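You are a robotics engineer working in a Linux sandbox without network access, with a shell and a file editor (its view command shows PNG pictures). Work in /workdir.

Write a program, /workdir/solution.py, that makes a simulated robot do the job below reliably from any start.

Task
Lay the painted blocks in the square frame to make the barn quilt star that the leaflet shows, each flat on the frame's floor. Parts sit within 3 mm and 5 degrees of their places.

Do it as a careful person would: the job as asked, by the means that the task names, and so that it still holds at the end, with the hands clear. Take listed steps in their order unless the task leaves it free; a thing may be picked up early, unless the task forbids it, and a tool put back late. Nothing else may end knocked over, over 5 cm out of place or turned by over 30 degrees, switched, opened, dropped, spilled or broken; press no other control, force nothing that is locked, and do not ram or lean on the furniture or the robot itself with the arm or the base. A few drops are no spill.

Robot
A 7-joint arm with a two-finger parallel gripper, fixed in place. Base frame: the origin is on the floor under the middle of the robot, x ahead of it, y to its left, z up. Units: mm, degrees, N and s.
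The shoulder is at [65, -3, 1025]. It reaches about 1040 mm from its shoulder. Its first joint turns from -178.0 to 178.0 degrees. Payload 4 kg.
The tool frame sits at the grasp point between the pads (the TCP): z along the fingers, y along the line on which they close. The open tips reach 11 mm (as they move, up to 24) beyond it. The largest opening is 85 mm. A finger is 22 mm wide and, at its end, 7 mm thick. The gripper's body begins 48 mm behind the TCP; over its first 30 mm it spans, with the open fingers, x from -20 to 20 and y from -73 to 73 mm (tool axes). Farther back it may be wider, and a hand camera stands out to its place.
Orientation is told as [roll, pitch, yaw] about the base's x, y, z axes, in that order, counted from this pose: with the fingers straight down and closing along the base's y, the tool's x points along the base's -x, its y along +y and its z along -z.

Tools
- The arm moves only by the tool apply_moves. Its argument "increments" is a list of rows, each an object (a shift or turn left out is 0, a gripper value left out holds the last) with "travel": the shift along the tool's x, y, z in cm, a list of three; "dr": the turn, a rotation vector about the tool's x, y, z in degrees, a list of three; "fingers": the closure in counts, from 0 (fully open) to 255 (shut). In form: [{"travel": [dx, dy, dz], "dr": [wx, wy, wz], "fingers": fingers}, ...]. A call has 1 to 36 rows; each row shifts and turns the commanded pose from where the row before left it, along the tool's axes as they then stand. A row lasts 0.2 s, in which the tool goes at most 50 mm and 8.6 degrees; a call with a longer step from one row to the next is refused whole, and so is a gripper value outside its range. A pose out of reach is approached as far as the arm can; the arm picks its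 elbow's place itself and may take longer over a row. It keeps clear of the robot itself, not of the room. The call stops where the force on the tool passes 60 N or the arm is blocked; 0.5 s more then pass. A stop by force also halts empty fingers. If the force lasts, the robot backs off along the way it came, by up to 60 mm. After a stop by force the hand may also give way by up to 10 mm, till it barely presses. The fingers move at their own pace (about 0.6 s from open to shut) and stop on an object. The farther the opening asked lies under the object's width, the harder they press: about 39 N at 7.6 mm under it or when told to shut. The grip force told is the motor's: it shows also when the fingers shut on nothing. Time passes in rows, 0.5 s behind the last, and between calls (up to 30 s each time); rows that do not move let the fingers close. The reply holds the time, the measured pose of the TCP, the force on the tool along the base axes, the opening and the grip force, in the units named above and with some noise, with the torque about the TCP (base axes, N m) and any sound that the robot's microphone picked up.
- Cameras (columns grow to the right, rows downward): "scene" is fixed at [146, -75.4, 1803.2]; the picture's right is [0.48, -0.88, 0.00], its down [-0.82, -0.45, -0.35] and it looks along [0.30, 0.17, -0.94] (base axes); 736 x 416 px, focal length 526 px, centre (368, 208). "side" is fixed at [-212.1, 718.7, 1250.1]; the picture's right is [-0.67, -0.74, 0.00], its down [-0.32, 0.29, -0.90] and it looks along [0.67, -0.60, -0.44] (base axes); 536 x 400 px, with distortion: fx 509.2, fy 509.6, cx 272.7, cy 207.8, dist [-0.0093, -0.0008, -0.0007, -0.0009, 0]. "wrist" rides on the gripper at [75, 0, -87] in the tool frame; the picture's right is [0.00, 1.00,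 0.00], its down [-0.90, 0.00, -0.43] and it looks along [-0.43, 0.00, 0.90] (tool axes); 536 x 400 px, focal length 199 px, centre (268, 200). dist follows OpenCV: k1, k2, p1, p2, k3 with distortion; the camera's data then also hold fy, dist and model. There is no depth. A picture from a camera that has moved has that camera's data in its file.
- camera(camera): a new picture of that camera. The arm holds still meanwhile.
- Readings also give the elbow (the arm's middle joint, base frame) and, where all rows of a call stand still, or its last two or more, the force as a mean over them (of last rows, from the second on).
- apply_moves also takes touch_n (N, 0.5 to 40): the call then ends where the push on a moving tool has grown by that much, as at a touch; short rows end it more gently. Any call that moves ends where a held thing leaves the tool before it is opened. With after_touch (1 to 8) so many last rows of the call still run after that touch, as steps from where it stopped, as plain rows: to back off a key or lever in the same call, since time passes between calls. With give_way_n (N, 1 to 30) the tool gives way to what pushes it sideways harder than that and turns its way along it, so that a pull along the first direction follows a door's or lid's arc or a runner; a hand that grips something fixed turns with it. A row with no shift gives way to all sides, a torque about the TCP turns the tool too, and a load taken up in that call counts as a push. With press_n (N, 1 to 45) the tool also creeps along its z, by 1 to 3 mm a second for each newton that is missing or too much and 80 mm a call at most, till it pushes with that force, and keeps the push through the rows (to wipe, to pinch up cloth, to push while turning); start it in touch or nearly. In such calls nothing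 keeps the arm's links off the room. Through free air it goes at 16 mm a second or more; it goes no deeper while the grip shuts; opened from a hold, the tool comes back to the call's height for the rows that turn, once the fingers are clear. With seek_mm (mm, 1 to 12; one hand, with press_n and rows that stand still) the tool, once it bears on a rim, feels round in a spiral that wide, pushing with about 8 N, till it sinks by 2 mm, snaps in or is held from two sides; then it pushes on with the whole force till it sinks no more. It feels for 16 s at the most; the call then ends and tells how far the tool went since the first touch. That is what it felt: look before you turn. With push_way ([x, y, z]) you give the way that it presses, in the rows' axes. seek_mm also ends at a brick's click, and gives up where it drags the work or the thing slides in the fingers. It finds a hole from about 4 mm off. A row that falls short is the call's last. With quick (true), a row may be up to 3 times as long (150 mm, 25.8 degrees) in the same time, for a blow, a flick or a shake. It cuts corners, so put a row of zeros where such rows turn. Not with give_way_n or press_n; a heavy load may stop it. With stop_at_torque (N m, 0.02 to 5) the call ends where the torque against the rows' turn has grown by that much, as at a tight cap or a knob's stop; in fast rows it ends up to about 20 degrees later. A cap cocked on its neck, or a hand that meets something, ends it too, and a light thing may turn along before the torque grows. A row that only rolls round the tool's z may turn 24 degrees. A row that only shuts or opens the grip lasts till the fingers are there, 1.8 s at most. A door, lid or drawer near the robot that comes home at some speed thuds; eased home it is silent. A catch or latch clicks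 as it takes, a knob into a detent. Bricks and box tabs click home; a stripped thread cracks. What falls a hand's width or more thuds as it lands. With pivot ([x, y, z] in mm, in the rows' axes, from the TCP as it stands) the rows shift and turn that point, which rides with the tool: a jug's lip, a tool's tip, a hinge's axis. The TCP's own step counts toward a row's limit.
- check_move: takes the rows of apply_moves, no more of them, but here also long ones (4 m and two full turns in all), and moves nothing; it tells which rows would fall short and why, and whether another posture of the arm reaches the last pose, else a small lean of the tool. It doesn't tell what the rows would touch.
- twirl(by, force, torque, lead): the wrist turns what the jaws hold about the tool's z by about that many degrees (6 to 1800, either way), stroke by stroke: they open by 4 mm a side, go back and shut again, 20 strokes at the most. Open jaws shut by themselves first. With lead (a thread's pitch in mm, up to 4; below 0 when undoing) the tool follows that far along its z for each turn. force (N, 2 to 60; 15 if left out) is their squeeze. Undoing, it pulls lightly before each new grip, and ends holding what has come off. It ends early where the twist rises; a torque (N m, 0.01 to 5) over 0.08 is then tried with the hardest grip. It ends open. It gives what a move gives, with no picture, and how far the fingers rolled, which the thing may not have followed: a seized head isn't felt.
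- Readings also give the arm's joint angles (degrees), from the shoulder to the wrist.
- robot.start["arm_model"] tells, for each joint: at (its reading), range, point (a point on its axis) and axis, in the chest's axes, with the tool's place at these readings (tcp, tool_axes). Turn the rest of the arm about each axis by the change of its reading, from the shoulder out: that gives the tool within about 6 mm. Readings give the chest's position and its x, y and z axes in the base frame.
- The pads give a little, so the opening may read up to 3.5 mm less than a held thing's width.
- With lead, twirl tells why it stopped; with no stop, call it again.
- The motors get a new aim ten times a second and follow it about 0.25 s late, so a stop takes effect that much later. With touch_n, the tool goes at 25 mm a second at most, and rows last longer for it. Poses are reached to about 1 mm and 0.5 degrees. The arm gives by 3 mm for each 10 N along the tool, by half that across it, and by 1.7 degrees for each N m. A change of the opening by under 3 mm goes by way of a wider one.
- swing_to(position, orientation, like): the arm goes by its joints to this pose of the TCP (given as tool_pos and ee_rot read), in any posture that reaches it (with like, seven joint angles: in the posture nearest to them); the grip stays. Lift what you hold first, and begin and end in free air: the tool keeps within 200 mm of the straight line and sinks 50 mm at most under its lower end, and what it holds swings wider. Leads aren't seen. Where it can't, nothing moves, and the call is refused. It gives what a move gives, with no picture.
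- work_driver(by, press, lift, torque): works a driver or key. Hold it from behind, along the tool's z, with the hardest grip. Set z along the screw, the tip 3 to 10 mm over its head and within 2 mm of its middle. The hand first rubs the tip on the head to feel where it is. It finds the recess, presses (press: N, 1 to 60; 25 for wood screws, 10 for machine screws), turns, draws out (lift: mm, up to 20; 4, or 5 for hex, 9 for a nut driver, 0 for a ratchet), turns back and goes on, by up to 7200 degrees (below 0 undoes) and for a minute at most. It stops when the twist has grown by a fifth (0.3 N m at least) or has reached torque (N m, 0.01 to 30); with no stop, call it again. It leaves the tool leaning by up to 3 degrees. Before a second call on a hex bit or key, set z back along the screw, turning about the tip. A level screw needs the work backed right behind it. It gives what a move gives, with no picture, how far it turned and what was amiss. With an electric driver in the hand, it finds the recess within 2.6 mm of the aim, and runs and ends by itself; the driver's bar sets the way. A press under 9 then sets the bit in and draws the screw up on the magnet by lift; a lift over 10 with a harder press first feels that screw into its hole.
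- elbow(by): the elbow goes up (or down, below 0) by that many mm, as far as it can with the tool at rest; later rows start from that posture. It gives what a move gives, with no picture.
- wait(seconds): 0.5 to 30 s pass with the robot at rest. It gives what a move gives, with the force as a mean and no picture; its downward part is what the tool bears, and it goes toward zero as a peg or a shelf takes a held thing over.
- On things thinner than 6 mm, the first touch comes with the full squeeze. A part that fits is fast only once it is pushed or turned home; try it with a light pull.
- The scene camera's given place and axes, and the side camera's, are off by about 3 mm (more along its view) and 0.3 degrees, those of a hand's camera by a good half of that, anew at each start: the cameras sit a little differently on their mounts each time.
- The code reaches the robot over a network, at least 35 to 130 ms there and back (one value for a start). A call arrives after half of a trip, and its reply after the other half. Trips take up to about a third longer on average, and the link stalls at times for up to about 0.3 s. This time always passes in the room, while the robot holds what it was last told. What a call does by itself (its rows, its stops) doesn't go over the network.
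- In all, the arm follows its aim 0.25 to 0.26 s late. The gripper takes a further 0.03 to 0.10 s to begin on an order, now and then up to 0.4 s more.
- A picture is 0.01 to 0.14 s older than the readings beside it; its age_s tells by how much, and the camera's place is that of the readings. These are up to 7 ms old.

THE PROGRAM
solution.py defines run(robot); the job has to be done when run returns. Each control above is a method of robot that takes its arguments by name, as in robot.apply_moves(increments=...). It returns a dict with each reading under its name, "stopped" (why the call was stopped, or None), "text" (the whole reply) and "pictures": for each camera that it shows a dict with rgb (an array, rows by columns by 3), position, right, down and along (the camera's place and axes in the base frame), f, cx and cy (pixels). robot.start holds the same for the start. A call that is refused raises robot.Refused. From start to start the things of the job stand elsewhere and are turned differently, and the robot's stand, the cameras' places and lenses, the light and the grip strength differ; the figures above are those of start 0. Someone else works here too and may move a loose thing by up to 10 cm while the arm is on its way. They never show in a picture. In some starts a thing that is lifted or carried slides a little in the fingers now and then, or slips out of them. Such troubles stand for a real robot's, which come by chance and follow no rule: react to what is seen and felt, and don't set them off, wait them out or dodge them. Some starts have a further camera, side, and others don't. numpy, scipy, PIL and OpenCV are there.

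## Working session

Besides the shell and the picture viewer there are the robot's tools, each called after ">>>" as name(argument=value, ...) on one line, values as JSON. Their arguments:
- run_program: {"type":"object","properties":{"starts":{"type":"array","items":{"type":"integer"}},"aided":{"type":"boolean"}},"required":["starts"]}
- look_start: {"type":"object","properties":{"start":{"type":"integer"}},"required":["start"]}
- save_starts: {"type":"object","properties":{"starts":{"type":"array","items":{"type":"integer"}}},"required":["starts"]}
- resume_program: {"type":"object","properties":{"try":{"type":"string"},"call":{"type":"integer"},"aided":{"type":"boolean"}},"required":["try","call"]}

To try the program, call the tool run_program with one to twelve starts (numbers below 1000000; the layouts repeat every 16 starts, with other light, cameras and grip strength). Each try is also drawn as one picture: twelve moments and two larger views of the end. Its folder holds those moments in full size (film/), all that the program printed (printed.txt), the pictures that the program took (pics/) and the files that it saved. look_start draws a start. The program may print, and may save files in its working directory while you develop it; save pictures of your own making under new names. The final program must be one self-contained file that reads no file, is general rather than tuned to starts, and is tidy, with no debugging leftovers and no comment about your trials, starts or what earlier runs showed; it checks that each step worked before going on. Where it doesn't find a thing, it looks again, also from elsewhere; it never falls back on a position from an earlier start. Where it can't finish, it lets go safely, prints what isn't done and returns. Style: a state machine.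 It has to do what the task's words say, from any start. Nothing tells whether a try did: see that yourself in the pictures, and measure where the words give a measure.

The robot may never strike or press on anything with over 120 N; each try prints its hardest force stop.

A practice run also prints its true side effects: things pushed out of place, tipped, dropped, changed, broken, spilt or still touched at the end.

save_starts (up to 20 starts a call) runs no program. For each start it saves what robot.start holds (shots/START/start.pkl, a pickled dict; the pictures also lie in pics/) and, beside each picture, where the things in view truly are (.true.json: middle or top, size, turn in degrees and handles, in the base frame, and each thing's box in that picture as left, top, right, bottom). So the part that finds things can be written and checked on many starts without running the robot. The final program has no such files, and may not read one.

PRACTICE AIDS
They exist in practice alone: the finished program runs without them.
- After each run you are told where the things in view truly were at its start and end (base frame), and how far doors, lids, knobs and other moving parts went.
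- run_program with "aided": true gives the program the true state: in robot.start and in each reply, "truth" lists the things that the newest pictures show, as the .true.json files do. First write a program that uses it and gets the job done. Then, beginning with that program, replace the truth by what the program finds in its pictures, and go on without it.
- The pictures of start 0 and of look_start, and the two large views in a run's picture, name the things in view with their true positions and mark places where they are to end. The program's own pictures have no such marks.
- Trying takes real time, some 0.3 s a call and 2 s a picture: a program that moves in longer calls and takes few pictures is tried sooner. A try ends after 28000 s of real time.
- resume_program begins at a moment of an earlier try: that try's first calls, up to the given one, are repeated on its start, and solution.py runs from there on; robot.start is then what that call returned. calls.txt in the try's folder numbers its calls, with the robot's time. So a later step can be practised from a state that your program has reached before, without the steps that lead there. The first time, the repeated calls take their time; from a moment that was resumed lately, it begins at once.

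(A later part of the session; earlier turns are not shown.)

>>> run_program(starts=[2], aided=true)

```text
start 2: the program ran to its end; ended at 778 s after 617 calls; force stops 0; side effects: none; picture: runs/011_start2/film.png
truly, at the start (base frame, mm): square quilt frame middle [478.0, 50.0, 757.0], turned -90.0 degrees; blue square block middle [582.0, -178.0, 749.0], turned 155.0 degrees; large cream triangle middle [412.0, -291.0, 749.0], turned -21.0 degrees; small red triangle middle [669.0, -296.0, 755.0], turned -47.0 degrees; small red triangle middle [306.0, -59.0, 755.0], turned -2.0 degrees; blue square block middle [507.0, 344.0, 749.0], turned -70.0 degrees; large cream triangle middle [486.0, -157.0, 749.0], turned -79.0 degrees; small red triangle middle [573.0, -361.0, 755.0], turned 115.0 degrees; small red triangle middle [304.0, 80.0, 755.0], turned 85.0 degrees; blue square block middle [593.0, 300.0, 749.0], turned 175.0 degrees; large cream triangle middle [387.0, 445.0, 749.0], turned 34.0 degrees; small red triangle middle [631.0, 173.0, 755.0], turned 71.0 degrees; small red triangle middle [674.0, 325.0, 755.0], turned 18.0 degrees; blue square block middle [307.0, 315.0, 749.0], turned 85.0 degrees; large cream triangle middle [416.0, 266.0, 749.0], turned -65.0 degrees; small red triangle middle [289.0, 218.0, 755.0], turned -56.0 degrees
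truly, at the end (base frame, mm): square quilt frame middle [478.0, 50.0, 757.0], turned -90.0 degrees; blue square block middle [545.0, 117.0, 776.0], turned -180.0 degrees; large cream triangle middle [409.0, 49.0, 776.0], turned -90.0 degrees; small red triangle middle [511.0, -6.0, 782.0], turned -46.0 degrees; small red triangle middle [421.0, 82.0, 782.0], turned -46.0 degrees; blue square block middle [410.0, -17.0, 776.0], turned -90.0 degrees; large cream triangle middle [547.0, 51.0, 776.0], turned 90.0 degrees; small red triangle middle [535.0, 15.0, 782.0], turned 137.0 degrees; small red triangle middle [534.0, 83.0, 782.0], turned 45.0 degrees; blue square block middle [411.0, 118.0, 776.0], turned 179.0 degrees; large cream triangle middle [478.0, -19.0, 776.0], turned 0.0 degrees; small red triangle middle [445.0, 108.0, 782.0], turned 135.0 degrees; small red triangle middle [444.0, -7.0, 782.0], turned 45.0 degrees; blue square block middle [546.0, -18.0, 776.0], turned 90.0 degrees; large cream triangle middle [478.0, 118.0, 776.0], turned 180.0 degrees; small red triangle middle [422.0, 17.0, 782.0], turned -135.0 degrees
The star is laid.
```

```bash
cd /workdir; ls; ls runs; wc -l src/*.py dev/debug.py; cat runs/011_start2/trace.txt | head -150
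```

```text
build.sh
dev
pics
runs
shots
solution.py
src
start0
v
002_start2
003_start0
004_start0
005_start1
006_start0
006_start3
006_start5
007_start5
008_start3
009_start4
009_start9
010_start10
010_start4
011_start2
   84 src/0_head.py
  184 src/1_shapes.py
  214 src/2_vision.py
  121 src/3_arm.py
  276 src/4_scene.py
  122 src/5_plan.py
  478 src/6_job.py
   63 dev/debug.py
 1542 total
0 begin t0
2 find_frame t10
4 find_leaflet t11
6 feel_floor t13
10    stop stopped in row 16: the force on the tool changed by as much as was asked; the commanded po [474.4, 49.7, 790.9] [0.0, -0.6, 0.3]
12 calibrate t26
20    mount [76.2 0.3 -86.7] frame [478.1 49.9 740.1 -0.1]
20 survey t42
26 approach t54 blue [581.7 -178.0 740.1 -25.2 0.0]
28 grasp t60 slot 0 direct w44 lean 0 cost 0 open 56 [-7.0 47.5 21.1 82.7 -19.4 53.3 8.5]
35 carry t68
37 insert t71 [24.1 40.4 17.1 94.5 -15.1 47.2 -0.8]
48    stop stopped in row 5: the force on the tool changed by as much as was asked; the commanded pos [545.4, 117.0, 799.6] [-0.3, -0.3, 0.2]
48 release t84 blue [544.0 116.5 779.0 0.1 0.3]
51 check t87
52    PLACED 0 [0.8 0.2 0.0 0.0 0.0 -0.5] True True
52 approach t87 blue [593.6 299.8 740.1 -4.4 0.0]
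54 grasp t91 slot 1 direct w44 lean 0 cost 0 open 56 [37.4 54.2 17.3 66.5 -16.1 61.4 -23.4]
64 carry t102
66 insert t105 [30.4 29.1 16.1 119.8 -13.9 32.5 -5.3]
76    stop stopped in row 5: the force on the tool changed by as much as was asked; the commanded pos [410.9, 116.8, 798.5] [-0.7, -0.6, -0.1]
76 release t116 blue [410.8 116.8 776.6 0.7 0.2]
79 check t120
80    PLACED 1 [0.4 -0.4 0.0 0.0 0.0 -1.0] True True
80 approach t120 blue [507.6 344.6 740.1 19.2 0.0]
82 grasp t124 slot 2 direct w44 lean 0 cost 0 open 56 [43.0 48.2 10.1 79.0 -9.4 53.9 -11.4]
93 carry t136
95 insert t140 [7.2 27.3 13.5 122.9 -11.5 31.3 14.9]
100    stop stopped in row 5: the force on the tool changed by as much as was asked; the commanded pos [410.7, -17.3, 799.5] [-1.1, -0.1, 0.9]
100 release t146 blue [409.6 -18.1 777.8 -0.4 0.4]
103 check t150
104    PLACED 2 [0.7 0.2 0.0 0.0 0.0 -0.1] True True
104 approach t150 blue [307.7 315.0 740.1 -5.3 0.0]
106 grasp t154 slot 3 direct w44 lean 0 cost 0 open 56 [63.1 32.9 15.9 114.3 -15.3 35.0 -41.8]
114 carry t163
116 insert t167 [6.6 39.5 13.7 96.4 -12.0 45.6 12.2]
121    stop stopped in row 5: the force on the tool changed by as much as was asked; the commanded pos [545.8, -17.3, 799.3] [0.3, 0.3, 0.7]
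121 release t173 blue [545.2 -16.8 776.4 0.0 0.2]
124 check t177
125    PLACED 3 [1.0 0.1 0.0 0.0 0.0 -0.1] True True
125 approach t177 crea [485.8 -156.6 740.1 -79.0 0.0]
127 grasp t181 slot 4 direct w43 lean 0 cost 0 open 55 [1.1 39.7 32.3 104.4 -29.2 44.3 -32.5]
135 carry t190
137 insert t196 [-1.4 39.1 -11.4 95.5 9.9 46.3 75.7]
156    stop stopped in row 4: the force on the tool changed by as much as was asked; the commanded pos [545.5, 50.9, 799.4] [-0.2, 0.0, -0.1]
156 release t217 crea [543.7 50.2 787.9 90.1 0.4]
159 check t221
160    PLACED 4 [-0.4 0.5 0.0 0.0 0.0 0.1] True True
160 approach t221 crea [415.9 265.6 740.1 -65.5 0.0]
162 grasp t225 slot 5 direct w43 lean 0 cost 0 open 55 [24.7 37.8 -17.3 104.5 16.3 40.0 62.8]
169 carry t233
171 insert t237 [24.5 33.5 13.0 106.7 -11.0 41.0 -4.9]
182    stop stopped in row 4: the force on the tool changed by as much as was asked; the commanded pos [479.2, 117.1, 799.3] [-0.7, 0.1, -1.0]
182 release t249 crea [478.0 117.5 788.7 179.8 0.2]
185 check t253
186    PLACED 5 [1.1 -0.7 0.0 0.0 0.0 0.1] True True
186 approach t253 crea [411.8 -290.1 740.1 -20.9 0.0]
188 grasp t258 slot 6 direct w43 lean 0 cost 0 open 55 [-28.6 37.9 16.5 103.0 -15.1 41.5 32.6]
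196 carry t267
198 insert t271 [36.1 29.4 38.5 122.7 -30.5 37.4 -66.5]
211    stop stopped in row 4: the force on the tool changed by as much as was asked; the commanded pos [409.8, 49.5, 799.4] [0.0, 0.8, 1.1]
211 release t285 crea [410.7 49.7 789.5 -90.1 0.3]
214 check t289
215    PLACED 6 [-0.9 0.2 0.0 0.0 0.0 -0.1] True True
215 approach t289 crea [387.0 445.3 740.1 33.7 0.0]
217 grasp t294 slot 7 direct w43 lean 0 cost 0 open 55 [56.4 46.8 5.0 82.1 -4.7 51.3 -16.1]
222 approach t300 crea [387.4 445.5 740.1 33.4 0.0]
224 grasp t301 slot 7 direct w43 lean 0 cost 0 open 55 [56.3 46.7 4.9 81.7 -4.6 51.8 -16.7]
231 carry t309
233 insert t314 [6.2 31.8 12.0 110.1 -9.4 38.8 11.6]
241    stop stopped in row 5: the force on the tool changed by as much as was asked; the commanded pos [477.5, -18.0, 799.3] [-0.3, 0.6, -0.2]
241 release t323 crea [477.8 -17.8 789.0 -0.1 0.4]
244 check t327
245    PLACED 7 [-0.3 -0.5 0.0 0.0 0.0 -0.0] True True
245 approach t327 cent [312.6 -171.1 740.1 16.9 0.0]
247 grasp t330 slot 8 direct w44 lean 0 cost 0 open 56 [-21.6 25.4 16.1 131.9 -16.2 24.5 22.8]
254 carry t338
256 insert t342 [6.5 29.9 -0.7 108.7 1.0 41.0 37.5]
270    stop stopped in row 4: the force on the tool changed by as much as was asked; the commanded pos [478.0, 49.8, 813.4] [-0.3, -0.2, -0.3]
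270 release t357 cent [476.6 49.6 791.1 90.0 0.2]
273 check t362
274    PLACED 8 [-0.4 -0.6 0.0 0.0 0.0 0.3] True True
274 approach t362 red  [303.4 79.9 740.1 85.5 0.0]
276 grasp t365 slot 9 direct w58 lean 0 cost 3 open 70 [24.9 22.6 10.5 137.1 -10.6 20.9 -9.9]
283 carry t373
285 insert t376 [23.4 37.2 24.3 94.4 -18.8 52.0 -37.1]
296    stop stopped in row 5: the force on the tool changed by as much as was asked; the commanded pos [546.0, 71.0, 808.0] [-0.4, 0.1, 0.5]
296 release t389 red  [533.4 82.8 789.5 44.6 0.4]
299 check t393
300    PLACED 9 [0.1 -0.9 0.0 0.0 0.0 0.6] True True
300 approach t393 red  [489.2 241.5 740.1 -97.0 0.0]
302 grasp t396 slot 10 direct w58 lean 0 cost 3 open 70 [38.9 39.9 12.7 98.5 -11.4 42.9 -28.1]
313 carry t410
315 insert t413 [30.4 34.1 23.4 101.2 -17.3 48.5 -44.5]
321    stop stopped in row 4: the force on the tool changed by as much as was asked; the commanded pos [500.1, 117.9, 822.4] [0.2, 0.0, 0.0]
338    stop stopped in row 3: the force on the tool changed by as much as was asked; the commanded pos [500.0, 117.6, 807.0] [-0.1, -0.4, 0.1]
338 release t439 red  [511.2 105.4 800.5 -135.1 0.2]
341 check t443
342    PLACED 10 [0.4 0.1 0.0 0.0 0.0 0.6] True True
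342 approach t443 red  [630.4 172.7 740.1 70.4 0.0]
344 grasp t449 slot 11 direct w30 lean 0 cost 0 open 35 [12.7 52.4 -8.0 69.8 7.4 58.6 48.6]
351 carry t456
353    lost cent [312.9 -172.5 740.1]
353 insert t459 [-4.3 29.5 -26.9 110.8 18.4 43.7 101.9]
371    stop stopped in row 4: the force on the tool changed by as much as was asked; the commanded pos [444.8, 107.0, 812.6] [-0.1, 1.0, 0.0]
371 release t480 red  [445.3 106.1 799.8 134.7 0.1]
374 check t484
375    PLACED 11 [0.4 0.4 0.0 0.0 0.0 -0.9] True True
375 approach t484 red  [306.2 -58.7 740.1 -1.8 0.0]
377 grasp t487 slot 12 direct w58 lean 8 cost 7 open 70 [-44.1 25.3 -22.2 136.6 4.9 23.2 107.1]
387    in hand [1.2 0.3 0.1 -0.1 0.2 -0.0]
388 carry t500
390    in hand [-0.5 1.0 0.2 -0.6 -0.3 4.0]
390 insert t502 [-0.7 20.5 -8.9 125.5 -4.5 28.0 41.5]
407    stop stopped in row 4: the force on the tool changed by as much as was asked; the commanded pos [407.2, 68.5, 807.9] [0.5, 0.0, -0.9]
407 release t522 red  [421.6 82.4 801.4 -45.5 0.2]
410 check t526
411    PLACED 12 [-1.3 -0.6 0.0 0.0 0.0 -1.0] True True
411 approach t526 red  [289.5 217.8 740.1 -55.0 0.0]
413 grasp t530 slot 13 direct w30 lean 0 cost 0 open 42 [25.8 27.8 -22.8 128.9 23.1 26.9 58.4]
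423 carry t540
425 insert t544 [-1.5 23.2 -5.2 117.7 3.6 39.3 39.7]
438    stop stopped in row 5: the force on the tool changed by as much as was asked; the commanded pos [422.3, 17.1, 812.1] [0.1, 0.3, -0.1]
438 release t560 red  [422.2 16.3 801.6 -134.8 0.0]
441 check t564
442    PLACED 13 [0.0 0.8 0.0 0.0 0.0 0.3] True True
442 approach t564 red  [673.6 325.1 740.1 18.4 0.0]
444 grasp t568 slot 14 direct w58 lean 0 cost 3 open 70 [21.7 68.0 -17.4 35.9 16.3 77.4 75.9]
451 carry t576
453 insert t580 [-24.4 30.6 -29.7 110.6 20.9 44.3 118.1]
467    stop stopped in row 4: the force on the tool changed by as much as was asked; the commanded pos [456.2, -18.8, 823.0] [0.1, 1.2, -1.0]
481    stop stopped in row 4: the force on the tool changed by as much as was asked; the commanded pos [456.8, -18.5, 823.0] [0.2, 0.0, 0.2]
493    stop stopped in row 4: the force on the tool changed by as much as was asked; the commanded pos [456.6, -19.1, 823.4] [0.3, 0.0, -1.5]
511    stop stopped in row 5: the force on the tool changed by as much as was asked; the commanded pos [454.8, -18.5, 807.9] [0.0, -0.2, 0.4]
511 release t645 red  [443.7 -7.1 801.3 44.8 0.2]
514 check t649
515    PLACED 14 [-0.7 -0.3 0.0 0.0 0.0 0.3] True True
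515 approach t649 red  [669.9 -296.1 740.1 -46.7 0.0]
517 grasp t656 slot 15 direct w30 lean 0 cost 0 open 42 [-20.5 64.3 17.4 43.6 -16.4 74.1 -13.9]
524 carry t663
526    in hand [1.4 0.3 0.1 0.0 0.0 -1.1]
526 insert t666 [12.8 32.4 19.9 102.2 -13.7 47.8 -32.0]
540    stop stopped in row 3: the force on the tool changed by as much as was asked; the commanded pos [511.0, -5.1, 831.8] [0.9, -1.1, -0.2]
562    stop stopped in row 3: the force on the tool changed by as much as was asked; the commanded pos [510.3, -5.9, 815.0] [0.0, 0.4, 0.4]
562 release t706 red  [511.7 -7.5 800.5 -45.1 0.2]
565 check t710
566    PLACED 15 [-0.9 -0.2 0.0 0.0 0.0 -1.1] True True
566 approach t710 red  [572.1 -360.8 740.1 115.3 0.0]
568 grasp t715 slot 16 direct w30 lean 0 cost 40 open 42 [-25.7 56.6 21.5 62.5 -19.8 64.4 -18.0]
576 carry t723
```

View /workdir/runs/011_start2/film.png

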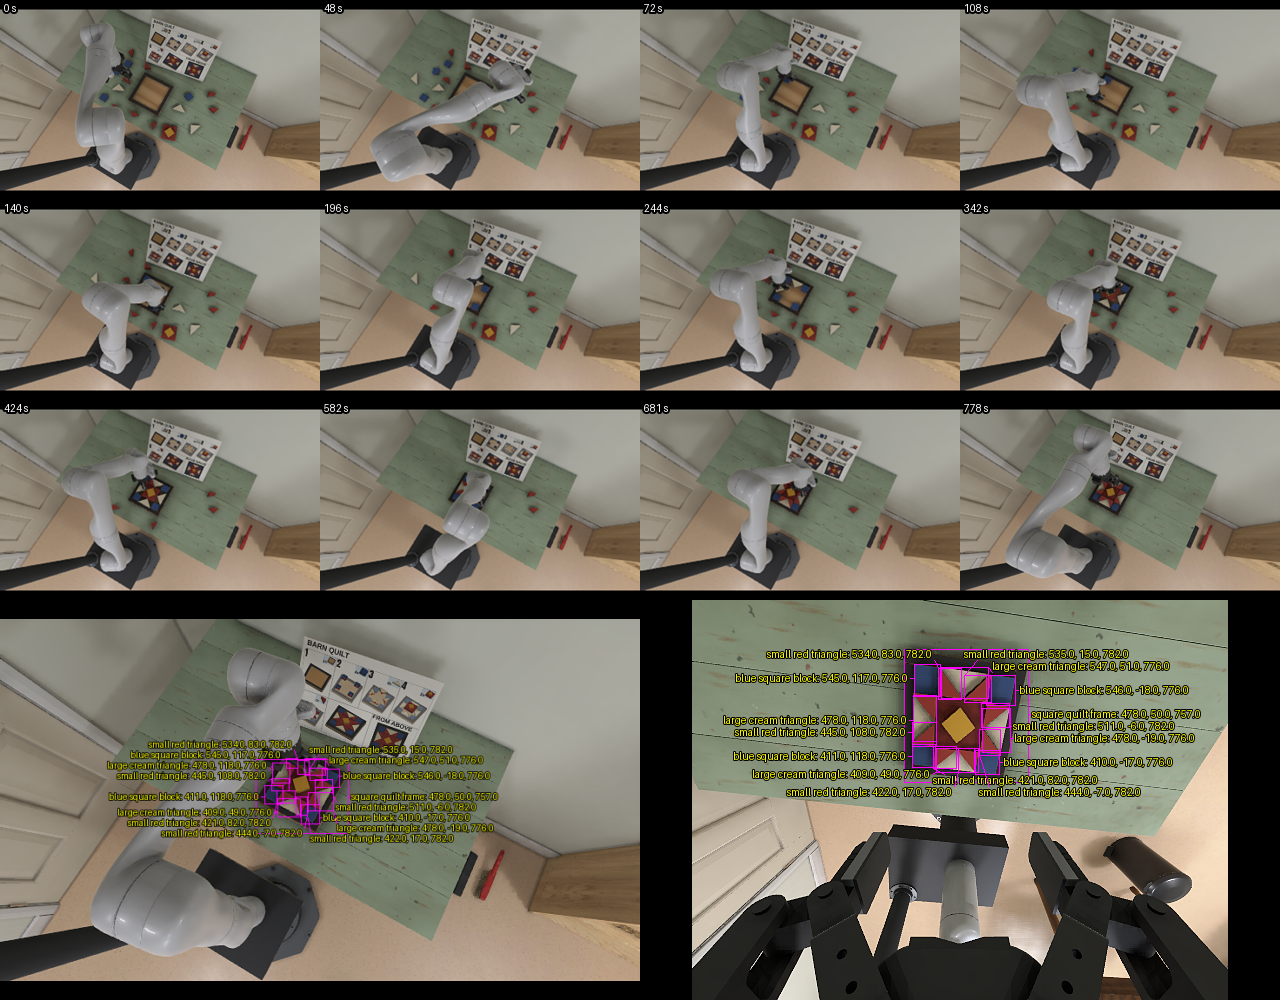

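```bash
cd /workdir; tail -n +151 runs/011_start2/trace.txt; cat src/0_head.py src/1_shapes.py src/2_vision.py
```

```text
578 insert t727 [13.7 34.3 18.6 96.8 -13.8 51.3 -33.8]
588    stop stopped in row 5: the force on the tool changed by as much as was asked; the commanded pos [535.5, 15.7, 831.6] [-0.6, -0.5, 0.3]
606 release t758 red  [533.4 16.8 800.3 135.3 0.2]
609 check t762
610    PLACED 16 [0.3 -1.4 0.0 0.0 0.0 2.3] True True
610 inspect t762
616    final blue [-0.3 0.1 0.1]
616    final blue [0.2 0.6 -0.5]
616    final blue [-0.7 0.6 0.0]
616    final blue [-0.1 -0.3 0.4]
616    final crea [0.9 1.1 0.1]
616    final crea [0.2 0.9 -0.2]
616    final crea [-0.8 -0.1 -0.0]
616    final crea [-0.7 -0.2 -0.1]
616    final cent [-0.4 2.2 0.3]
616    final red  [-0.4 -0.2 -0.0]
616    final red  [0.3 1.5 0.2]
616    final red  [0.4 1.3 -0.2]
616    final red  [-0.8 -0.5 -0.4]
616    final red  [0.2 1.1 -0.1]
616    final red  [-0.5 -0.6 0.5]
616    final red  [-0.8 0.9 -1.9]
616    final red  [0.2 -1.3 2.0]
616 finish t774
617 end {'step': 131, "feeling for the frame's floor": 1, 'calibrating the camera': 1, 'searching the table': 1, 'going for a block': 18, 'carrying a block to the frame': 17, 'checking the star': 1} real 1044
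"""Lays the painted blocks in the square frame to make the barn quilt star.

A state machine (class Job) follows the leaflet's order: blue corners, cream sides, centre, red points.
Everything is located with the hand camera by fitting prisms of known size to its pictures.
Units are mm, degrees and N; a pose is a 4 x 4 matrix in the base frame.
"""
import collections
import functools

import cv2
import numpy as np
from scipy.spatial import ConvexHull
from scipy.spatial.transform import Rotation

UP = np.array([0.0, 0.0, 1.0])


# ---------------------------------------------------------------- poses

def wrap(angle, period=360.0):
    return (angle + period / 2) % period - period / 2


def pose_of(place=(0, 0, 0), yaw=0.0, tilt=(0, 0, 0)):
    """The pose at a place, turned by yaw about z and then by the rotation vector tilt."""
    pose = np.eye(4)
    pose[:3, :3] = (Rotation.from_rotvec(tilt, degrees=True) * Rotation.from_euler("z", yaw, degrees=True)).as_matrix()
    pose[:3, 3] = place
    return pose


def inverse(pose):
    return np.linalg.inv(pose)


def apply(pose, points):
    """Points carried by a pose, or by each of a stack of poses."""
    return np.asarray(points, float) @ np.swapaxes(pose[..., :3, :3], -1, -2) + (
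        pose[..., None, :3, 3] if pose.ndim > 2 else pose[:3, 3])


def nudged(pose, step):
    """The pose shifted by step[:3] and turned about its origin by step[3:], in base axes; steps may be stacked."""
    step = np.asarray(step, float)
    out = np.broadcast_to(pose, step.shape[:-1] + (4, 4)).copy()
    out[..., :3, :3] = Rotation.from_rotvec(step[..., 3:], degrees=True).as_matrix() @ pose[..., :3, :3]
    out[..., :3, 3] += step[..., :3]
    return out


def difference(to, start):
    """The step that nudges start onto to."""
    turn = Rotation.from_matrix(to[:3, :3] @ start[:3, :3].T).as_rotvec(degrees=True)
    return np.concatenate([to[:3, 3] - start[:3, 3], turn])


def raised(pose, height):
    return nudged(pose, [0, 0, height, 0, 0, 0])


def yaw_and_tilt(pose):
    """The yaw and the tilt from which pose_of makes this pose."""
    axis = np.cross(UP, pose[:3, 2])
    sine = np.linalg.norm(axis)
    tilt = axis / max(sine, 1e-9) * np.degrees(np.arctan2(sine, pose[2, 2]))
    level = Rotation.from_rotvec(-tilt, degrees=True).as_matrix() @ pose[:3, :3]
    return np.degrees(np.arctan2(level[1, 0], level[0, 0])), tilt


def yaw_of(pose):
    return yaw_and_tilt(pose)[0]


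def tilt_of(pose):
    return np.degrees(np.arccos(np.clip(pose[2, 2], -1, 1)))


def norm(vector):
    return np.linalg.norm(vector, axis=-1)


def heading(angle):
    return np.array([np.cos(np.radians(angle)), np.sin(np.radians(angle)), 0.0])


# ---------------------------------------------------------------- shapes

HIDDEN, TABLE, RED, BLUE, YELLOW, WOOD, DARK, PALE = range(8)


def square(side, yaw=0.0):
    return np.array([heading(yaw + 45 + 90 * k)[:2] for k in range(4)]) * side / np.sqrt(2)


def triangle(height):
    """A right-angled triangle: its long side runs along x, its apex points to +y."""
    return np.array([[height, -height / 2], [0, height / 2], [-height, -height / 2]])


def along_outline(outline, spacing):
    """Points spread along a closed polygon."""
    return np.vstack([np.linspace(a, b, int(np.ceil(norm(b - a) / spacing)), endpoint=False)
                      for a, b in zip(outline, np.roll(outline, -1, axis=0))])


def over_outline(outline, spacing, inset=0.0):
    """Points on a grid within a convex polygon, at least inset from its border."""
    low, high = outline.min(axis=0), outline.max(axis=0)
    axes = [np.linspace(a, b, int((b - a) / spacing) + 2) for a, b in zip(low + inset, high - inset)]
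    grid = np.stack(np.meshgrid(*axes), axis=-1).reshape(-1, 2)
    contour = outline.astype(np.float32)
    return grid[[cv2.pointPolygonTest(contour, tuple(point), True) > inset - 0.01 for point in grid]]


def at_height(points, z):
    return np.column_stack([points, np.full(len(points), float(z))])


class Solid:
    """A convex body made of rings of corners, listed counterclockwise and from the bottom up."""

    def __init__(self, rings, colour=DARK, spacing=2.5):
        self.colour = colour
        self.corners = np.vstack(rings)
        self.middle = self.corners.mean(axis=0)
        size, last = len(rings[0]), len(self.corners) - len(rings[0])
        faces = [list(range(size))[::-1], list(range(last, last + size))]
        faces += [[r + k, r + (k + 1) % size, r + size + (k + 1) % size, r + size + k]
                  for r in range(0, last, size) for k in range(size)]
        a, b, c = (self.corners[[face[k] for face in faces]] for k in range(3))
        self.normals = np.cross(b - a, c - b)
        self.normals /= norm(self.normals)[:, None]
        self.offsets = (self.normals * a).sum(axis=1)
        meeting = {}
        for number, face in enumerate(faces):
            for ends in zip(face, face[1:] + face[:1]):
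                meeting.setdefault(tuple(sorted(ends)), []).append(number)
        self.edges = np.array(list(meeting))
        marks = []
        for (i, j), sides in meeting.items():
            run = self.corners[j] - self.corners[i]
            count = max(1, int(norm(run) / spacing))
            marks += [(self.corners[i] + run * (k + 0.5) / count, run / norm(run), sides) for k in range(count)]
        self.marks, self.mark_runs, self.mark_faces = map(np.array, zip(*marks))

    def distance(self, points):
        """How far points lie outside the farthest face; below 0 is inside."""
        return (points @ self.normals.T - self.offsets).max(axis=-1)

    def hides(self, eye, points):
        """Whether the body stands between the eye and each point."""
        room = self.offsets + 0.3 - self.normals @ eye
        rate = (points - eye) @ self.normals.T
        crossing = room / np.where(abs(rate) < 1e-9, 1e-9, rate)
        enters = np.where(rate < -1e-9, crossing, 0).max(axis=1)
        leaves = np.where(rate < -1e-9, 1, crossing).min(axis=1)
        return enters < np.minimum(leaves, 1 - 1.5 / norm(points - eye))


def prism(outline, bottom, top, colour=DARK, spacing=2.5):
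    return Solid([at_height(outline, bottom), at_height(outline, top)], colour, spacing)


class Kind:
    """A sort of thing, with its origin in its underside.

    tops are (outline, height, colour) of its upper faces; turns are the rotations that leave it as it was."""

    def __init__(self, name, solids, tops, count=1, yaws=(0,), two_sided=False):
        self.name, self.solids, self.count = name, solids, count
        self.corners = np.vstack([solid.corners for solid in solids])
        self.points = np.vstack([solid.marks for solid in solids] + [self.corners])
        self.height = self.corners[:, 2].max()
        self.radius = norm(self.corners[:, :2]).max()
        self.turns = [pose_of(yaw=yaw) for yaw in yaws]
        self.flips = [np.eye(4)] + [pose_of((0, 0, self.height), tilt=(0, 180, 0))] * two_sided
        self.surface = np.vstack([self.points, tops])


def block_kind(name, layers, count, yaws=(0,)):
    """A block made of layers (outline, bottom, top, colour); its probes are points that show those colours."""
    solids = [prism(*layer) for layer in layers]
    tops = [at_height(over_outline(outline, 4, 2.5), top) for outline, _, top, _ in layers]
    tops = [top[[all(other.distance(point + UP) > 1.5 for other in solids if other is not solid) for point in top]]
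            for top, solid in zip(tops, solids)]
    kind = Kind(name, solids, np.vstack(tops), count, yaws, two_sided=len(layers) == 1)
    kind.probes = np.vstack(tops)
    kind.probe_colours = np.repeat([solid.colour for solid in solids], [len(top) for top in tops])
    return kind


def on_sheet(points):
    """Points (across, up) of the leaflet's sheet, whose foot runs along y and which leans back toward +x."""
    across, up = np.asarray(points, float).T
    return np.column_stack([up * np.sin(np.radians(SHEET_LEAN)), across, up * np.cos(np.radians(SHEET_LEAN))])


def leaflet_ring(up, depth):
    left, right = on_sheet([(-SHEET_WIDTH / 2, up), (SHEET_WIDTH / 2, up)])
    return np.array([left, left + [depth, 0, 0], right + [depth, 0, 0], right])


UNIT, GAP = 45.0, 1.2
FRAME_OPENING = 4 * UNIT + GAP
FRAME_SIDE, FLOOR_HEIGHT, RIM_HEIGHT, RIM_BEVEL = FRAME_OPENING + 40, 27.0, 34.0, 1.2
SHEET_WIDTH, SHEET_LENGTH, SHEET_LEAN = 420.0, 297.0, 30.0
SHEET = np.array([[-1, 0], [1, 0], [1, 1], [-1, 1]]) * [SHEET_WIDTH / 2, SHEET_LENGTH]
QUARTERS = (0, 90, 180, 270)

FRAME = Kind("frame", [Solid([at_height(square(FRAME_SIDE), 0), at_height(square(FRAME_SIDE), RIM_HEIGHT - RIM_BEVEL),
                              at_height(square(FRAME_SIDE - 2 * RIM_BEVEL), RIM_HEIGHT)], DARK, 5)],
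             np.vstack([at_height(over_outline(square(FRAME_OPENING), 6), FLOOR_HEIGHT)]
                       + [at_height(along_outline(square(FRAME_OPENING + 10 * k), 5), RIM_HEIGHT) for k in range(5)]),
             yaws=QUARTERS)
LEAFLET = Kind("leaflet", [Solid([leaflet_ring(0, 150), leaflet_ring(SHEET_LENGTH, 5)], PALE, 15)],
               on_sheet(over_outline(SHEET, 18)))
CORNER = block_kind("blue square", [(square(43.7), 0, 18, BLUE)], 4, QUARTERS)
SIDE = block_kind("cream triangle", [(triangle(43.3), 0, 18, PALE)], 4)
CENTRE = block_kind("centre block", [(square(88.7), 0, 18, RED), (square(44, 45), 18, 36, YELLOW)], 1, QUARTERS)
POINT = block_kind("red triangle", [(triangle(30.1), 0, 30, RED)], 8)
BLOCKS = (CORNER, SIDE, CENTRE, POINT)


class Thing:
    """Something on the table. sure says that its edges were found in place, from seen_from mm away."""

    def __init__(self, kind, pose, sure=True, seen_from=np.inf):
        self.kind, self.pose, self.sure, self.seen_from = kind, pose, sure, seen_from

    @property
    def place(self):
        return self.pose[:3, 3]

    @property
    def middle(self):
        return apply(self.pose, [0, 0, self.kind.height / 2])

    def distance(self, points):
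        local = apply(inverse(self.pose), points)
        return np.min([solid.distance(local) for solid in self.kind.solids], axis=0)


FINGERS_DOWN = np.diag([-1.0, 1.0, -1.0, 1.0])
OPENINGS = [0, 18.4, 25.2, 32.1, 38, 45.4, 52, 65.5, 85]
COUNTS = [255, 200, 180, 160, 140, 120, 100, 60, 0]
TIP_REACH = [23.8, 24.4, 23.9, 23.3, 22.7, 21.7, 20.7, 17.2, 10.7]


def tip_reach(opening):
    """How far the fingertips stand beyond the TCP."""
    return float(np.interp(opening, OPENINGS, TIP_REACH))


def slab(half_width, near, far, z):
    """A rectangle across the tool's z."""
    return np.array([[x, y, z] for x, y in ((-half_width, near), (half_width, near), (half_width, far), (-half_width, far))])


def gripper_parts(opening):
    """The gripper in the tool frame, as pairs of rectangles that span convex parts."""
    pad, tip = opening / 2, tip_reach(opening)
    finger = [(slab(11, pad, pad + 7, tip), slab(11, pad, pad + 7, tip - 38)),
              (slab(7.5, pad + 5, pad + 14, tip - 6), slab(7.5, pad + 5, pad + 14, tip - 42)),
              (slab(19, pad, pad + 20, tip - 42), slab(20, 8, 30, -70)),
              (slab(14, pad + 10, pad + 20, tip - 44), slab(16, 45, 55 + pad / 2.2, -62))]
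    return finger + [tuple(ring * [1, -1, 1] for ring in part) for part in finger] + [
        (slab(20, -40, 40, -54), slab(38, -45, 45, -80))]


# ---------------------------------------------------------------- pictures

RANDOM = np.random.default_rng(0)
ON_A_LEVEL = np.array([1.0, 1, 0, 0, 0, 1])


def colour_labels(rgb, table_tint):
    """Sorts the pixels by their colour against that of the table. Also returns the table's tint in this picture."""
    light = np.log(cv2.GaussianBlur(rgb, (0, 0), 0.6) + 4)
    tint = light[..., ::2] - light[..., 1:2]
    sample, brightness = tint[:240:3, ::3].reshape(-1, 2), light[:240:3, ::3, 1].ravel()
    for radius in (0.12, 0.09, 0.06, 0.05, 0.05):
        table = norm(sample - table_tint) < radius
        if table.mean() > 0.03:
            table_tint = sample[table].mean(axis=0)
    tint -= table_tint
    purple, warm = tint[..., 0] + tint[..., 1], tint[..., 0] - tint[..., 1]
    dim = light[..., 1] < np.median(brightness[table] if table.mean() > 0.03 else brightness) - 0.5
    labels = np.select([(purple > 0.55) & (warm > 0.4), warm < -0.38, (purple < -0.15) & (warm > 0.7), warm > 0.3,
                        purple + 0.4 * np.maximum(warm, -0.1) < 0.115, dim], [RED, BLUE, YELLOW, WOOD, TABLE, DARK], PALE)
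    return labels.astype(np.uint8), table_tint


class View:
    """A picture of the hand camera, with its pixels sorted by colour and the gripper masked."""

    def __init__(self, picture, hand, opening, mount, table_tint):
        self.rgb = picture["rgb"].astype(np.float32)
        self.focal, self.centre = picture["f"], np.array([picture["cx"], picture["cy"]]) - 0.5
        self.hand = hand
        self.aim(mount)
        self.labels, self.table_tint = colour_labels(self.rgb, table_tint)
        for part in gripper_parts(opening):
            self.labels[self.outline(apply(hand, np.vstack(part)), 2.5)] = HIDDEN

    def aim(self, mount):
        self.pose = self.hand @ mount
        self.eye = self.pose[:3, 3]

    def project(self, points):
        local = (points - self.eye) @ self.pose[:3, :3]
        return local[..., :2] / np.maximum(local[..., 2:], 1.0) * self.focal + self.centre

    def on_level(self, pixels, z):
        """Where the pixels' rays meet the height z."""
        flat = (np.asarray(pixels, float) - self.centre) / self.focal
        rays = flat @ self.pose[:3, :2].T + self.pose[:3, 2]
        return self.eye + rays * (z - self.eye[2]) / np.minimum(rays[..., 2:], -1e-3)

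    def label_at(self, pixels):
        column, row = np.moveaxis(np.rint(np.clip(pixels, -9, 9999)).astype(int), -1, 0)
        rows, columns = self.labels.shape
        inside = (column >= 0) & (column < columns) & (row >= 0) & (row < rows)
        return np.where(inside, self.labels[row % rows, column % columns], HIDDEN)

    def outline(self, points, margin=0.0):
        """The mask of the points' convex hull, grown by a margin in pixels."""
        mask = np.zeros(self.labels.shape, np.uint8)
        points = points[(points - self.eye) @ self.pose[:3, 2] > 8]
        if len(points) > 2:
            hull = cv2.convexHull(np.rint(self.project(points) * 8).astype(np.int32))
            cv2.fillConvexPoly(mask, hull, 1, shift=3)
            if margin:
                cv2.polylines(mask, [hull], True, 1, int(round(2 * margin)), shift=3)
        return mask > 0

    def covered_by(self, things, margin=0.0):
        mask = np.zeros(self.labels.shape, bool)
        for thing in things:
            mask |= self.outline(apply(thing.pose, thing.kind.points), margin)
        return mask

    def sees(self, points, things):
        """Whether each point lies in the picture, clear of the gripper and of the things."""
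        seen = self.label_at(self.project(points)) != HIDDEN
        for thing in things:
            back = inverse(thing.pose)
            for solid in thing.kind.solids:
                if seen.any():
                    seen[seen] = ~solid.hides(apply(back, self.eye), apply(back, points[seen]))
        return seen

    def enclosed(self, sums, solid, poses):
        """The sum of pixel weights within the solid's outline at each pose; sums are running sums along the rows."""
        pixels = self.project(apply(poses, solid.corners)).astype(np.float32)
        top, bottom = max(0, int(pixels[..., 1].min())), min(len(sums), int(pixels[..., 1].max()) + 2)
        stride = max(1, int(np.ptp(pixels[0, :, 1])) // 24)
        rows = np.arange(top, bottom, stride)
        start, run = pixels[:, solid.edges[:, 0], :, None], np.diff(pixels[:, solid.edges], axis=2)[:, :, 0, :, None]
        share = (rows.astype(np.float32) - start[:, :, 1]) / (run[:, :, 1] + 1e-4)
        column = np.where((share >= 0) & (share <= 1), start[:, :, 0] + share * run[:, :, 0] + 0.5, np.nan)
        total = 0.0
        for sign, end in ((-1, np.fmin.reduce(column, axis=1)), (1, np.fmax.reduce(column, axis=1))):
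            end = np.clip(np.nan_to_num(end), 0, sums.shape[1] - 1.01)
            whole = end.astype(int)
            total = total + sign * (sums[rows, whole] + (end - whole) * (sums[rows, whole + 1] - sums[rows, whole]))
        return total.sum(axis=1) * stride

    def edges(self, thing, others, reach):
        """Looks for the thing's edges up to reach pixels from where they should be.

        Returns points on the thing (its own frame), the edges' normals, the pixels found and their weights."""
        found = []
        for solid in thing.kind.solids:
            facing = (solid.normals @ apply(inverse(thing.pose), self.eye) > solid.offsets)[solid.mark_faces].sum(axis=1)
            chosen = np.flatnonzero(facing == 1 if thing.kind is FRAME else facing > 0)
            points = apply(thing.pose, solid.marks[chosen])
            seen = self.sees(points, others + [thing] * (len(thing.kind.solids) > 1))
            chosen, points = chosen[seen], points[seen]
            if not len(chosen):
                continue
            pixels = self.project(points)
            run = self.project(points + 0.1 * solid.mark_runs[chosen] @ thing.pose[:3, :3].T) - pixels
            run /= norm(run)[:, None] + 1e-12
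            normal = run[:, ::-1] * [1, -1]
            normal *= np.sign((normal * (pixels - self.project(apply(thing.pose, solid.middle)))).sum(axis=1))[:, None]
            offset, weight, clear = self.steps(pixels, normal, run, reach, solid.colour, facing[chosen] == 2)
            found.append([part[clear] for part in (solid.marks[chosen], normal, pixels + offset[:, None] * normal, weight)])
        return [np.concatenate(parts) for parts in zip(*found)] or [np.zeros((0, 3)), *np.zeros((2, 0, 2)), np.zeros(0)]

    def steps(self, pixels, normal, run, reach, colour, crease):
        """Along each normal, the step in colour where a body of the given colour most likely ends."""
        offsets = np.arange(-reach - 2.5, reach + 2.6, 0.5)
        line = pixels[:, None] + offsets[:, None] * normal[:, None]
        profile = np.mean([cv2.remap(self.rgb, (line + side * run[:, None]).astype(np.float32), None, cv2.INTER_LINEAR)
                           for side in (-1, 0, 1)], axis=0)
        labels = self.label_at(line)
        inside, outside = labels[:, 1:-9], labels[:, 9:-1]
        change = profile[:, 2:] - profile[:, :-2]
        if colour == DARK:
            slope = np.maximum(3 * change @ [-0.5, 1, -0.5], 0)
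            trust = (inside >= WOOD) & (outside == TABLE)
        else:
            slope = norm(change)
            trust = (inside == colour) * np.where((outside == colour) | crease[:, None], 0.3, 1.0)
        middle = slope[:, 4:-4]
        peak = (middle >= slope[:, 3:-5]) & (middle >= slope[:, 5:-3]) & (middle > 3)
        trust = trust * peak * np.minimum(middle / 12, 1)
        best = np.argmax(trust * np.sqrt(middle) * np.exp(-(offsets[5:-5] / reach) ** 2), axis=1)
        rows, window = np.arange(len(best)), best[:, None] + np.arange(1, 8)
        mass = np.maximum(slope[rows[:, None], window] - 0.4 * middle[rows, best, None], 0) + 1e-9
        offset = (mass * offsets[1:-1][window]).sum(axis=1) / mass.sum(axis=1)
        return offset, trust[rows, best], (labels[:, 2:-2] != HIDDEN).all(axis=1) & ~(crease & (trust[rows, best] == 0))


def search(score, pose, spread, first=600, rounds=6):
    """The best pose within a spread of this one: random tries, then ever finer tries around the best of them."""
    spread = np.asarray(spread, float)
    steps = np.vstack([np.zeros(6), RANDOM.uniform(-1, 1, (first, 6)) * spread])
    poses = nudged(pose, steps)
    for size in 0.2 * 0.6 ** np.arange(rounds):
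        best = poses[np.argsort(-score(poses))[:12]]
        poses = np.concatenate([best, nudged(np.repeat(best, 15, axis=0), RANDOM.normal(size=(180, 6)) * spread * size)])
    scores = score(poses)
    return poses[scores.argmax()], scores.max()


def solve(misses, weights, slack):
    """The step that makes the misses (pixels) small, robustly, while it stays within about slack of zero."""
    free = np.flatnonzero(slack)
    scaled = np.zeros(len(free))
    basis = np.diag(np.asarray(slack, float))[free]
    start = misses(scaled @ basis)
    slopes = np.column_stack([(misses(0.01 * row) - start) / 0.01 for row in basis])
    for width in (2.0, 1.0, 0.7, 0.5, 0.5):
        weighted = slopes.T * 2 * weights / (1 + ((start + slopes @ scaled) / width) ** 2)
        information = weighted @ slopes + np.eye(len(free))
        scaled = -np.linalg.solve(information, weighted @ start)
    return scaled @ basis, np.sqrt(np.diag(np.linalg.inv(information))) @ basis


def edge_misses(views, edges, pose):
    return np.concatenate([((view.project(apply(pose, points)) - pixels) * normals).sum(axis=1)
                           for view, (points, normals, pixels, _) in zip(views, edges)])


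class Fit:
    """A thing's pose fitted to its edges in some views.

    support is the share of the edges in sight that were found in place, doubt the standard error of the pose."""

    def __init__(self, thing, views, others, slack, reaches=(3.0, 2.0, 1.5)):
        self.pose, self.support, self.doubt = thing.pose, 0.0, np.asarray(slack, float)
        for reach in reaches:
            edges = [view.edges(Thing(thing.kind, self.pose), others, reach) for view in views]
            weights = np.concatenate([part[3] for part in edges])
            self.marks = len(weights)
            if (weights > 0).sum() < 6:
                self.support = 0.0
                return
            step, self.doubt = solve(lambda step: edge_misses(views, edges, nudged(thing.pose, step)), weights, slack)
            self.pose = nudged(thing.pose, step)
            self.support = np.mean((abs(edge_misses(views, edges, self.pose)) < 0.9) & (weights > 0))


def fit_mount(frame, views, others, mount):
    """The hand camera's mount and the frame's pose that make views from several sides agree."""
    def remounted(step):
        for view in views:
            view.aim(nudged(mount, step[6:]))
        return nudged(frame.pose, step[:6])

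    step = np.zeros(12)
    for reach in (5.0, 3.0, 2.0, 1.5):
        edges = [view.edges(Thing(FRAME, remounted(step)), others, reach) for view in views]
        weights = np.concatenate([part[3] for part in edges])
        step, _ = solve(lambda step: edge_misses(views, edges, remounted(step)), weights,
                        [20, 20, 0.2, 0, 0, 5, 2, 2, 3, 0.4, 0.4, 0.4])
    pose = remounted(step)
    support = min(np.mean((abs(edge_misses([view], [part], pose)) < 0.9) & (part[3] > 0)) if len(part[3]) else 0
                  for view, part in zip(views, edges))
    return nudged(mount, step[6:]), pose, support
```

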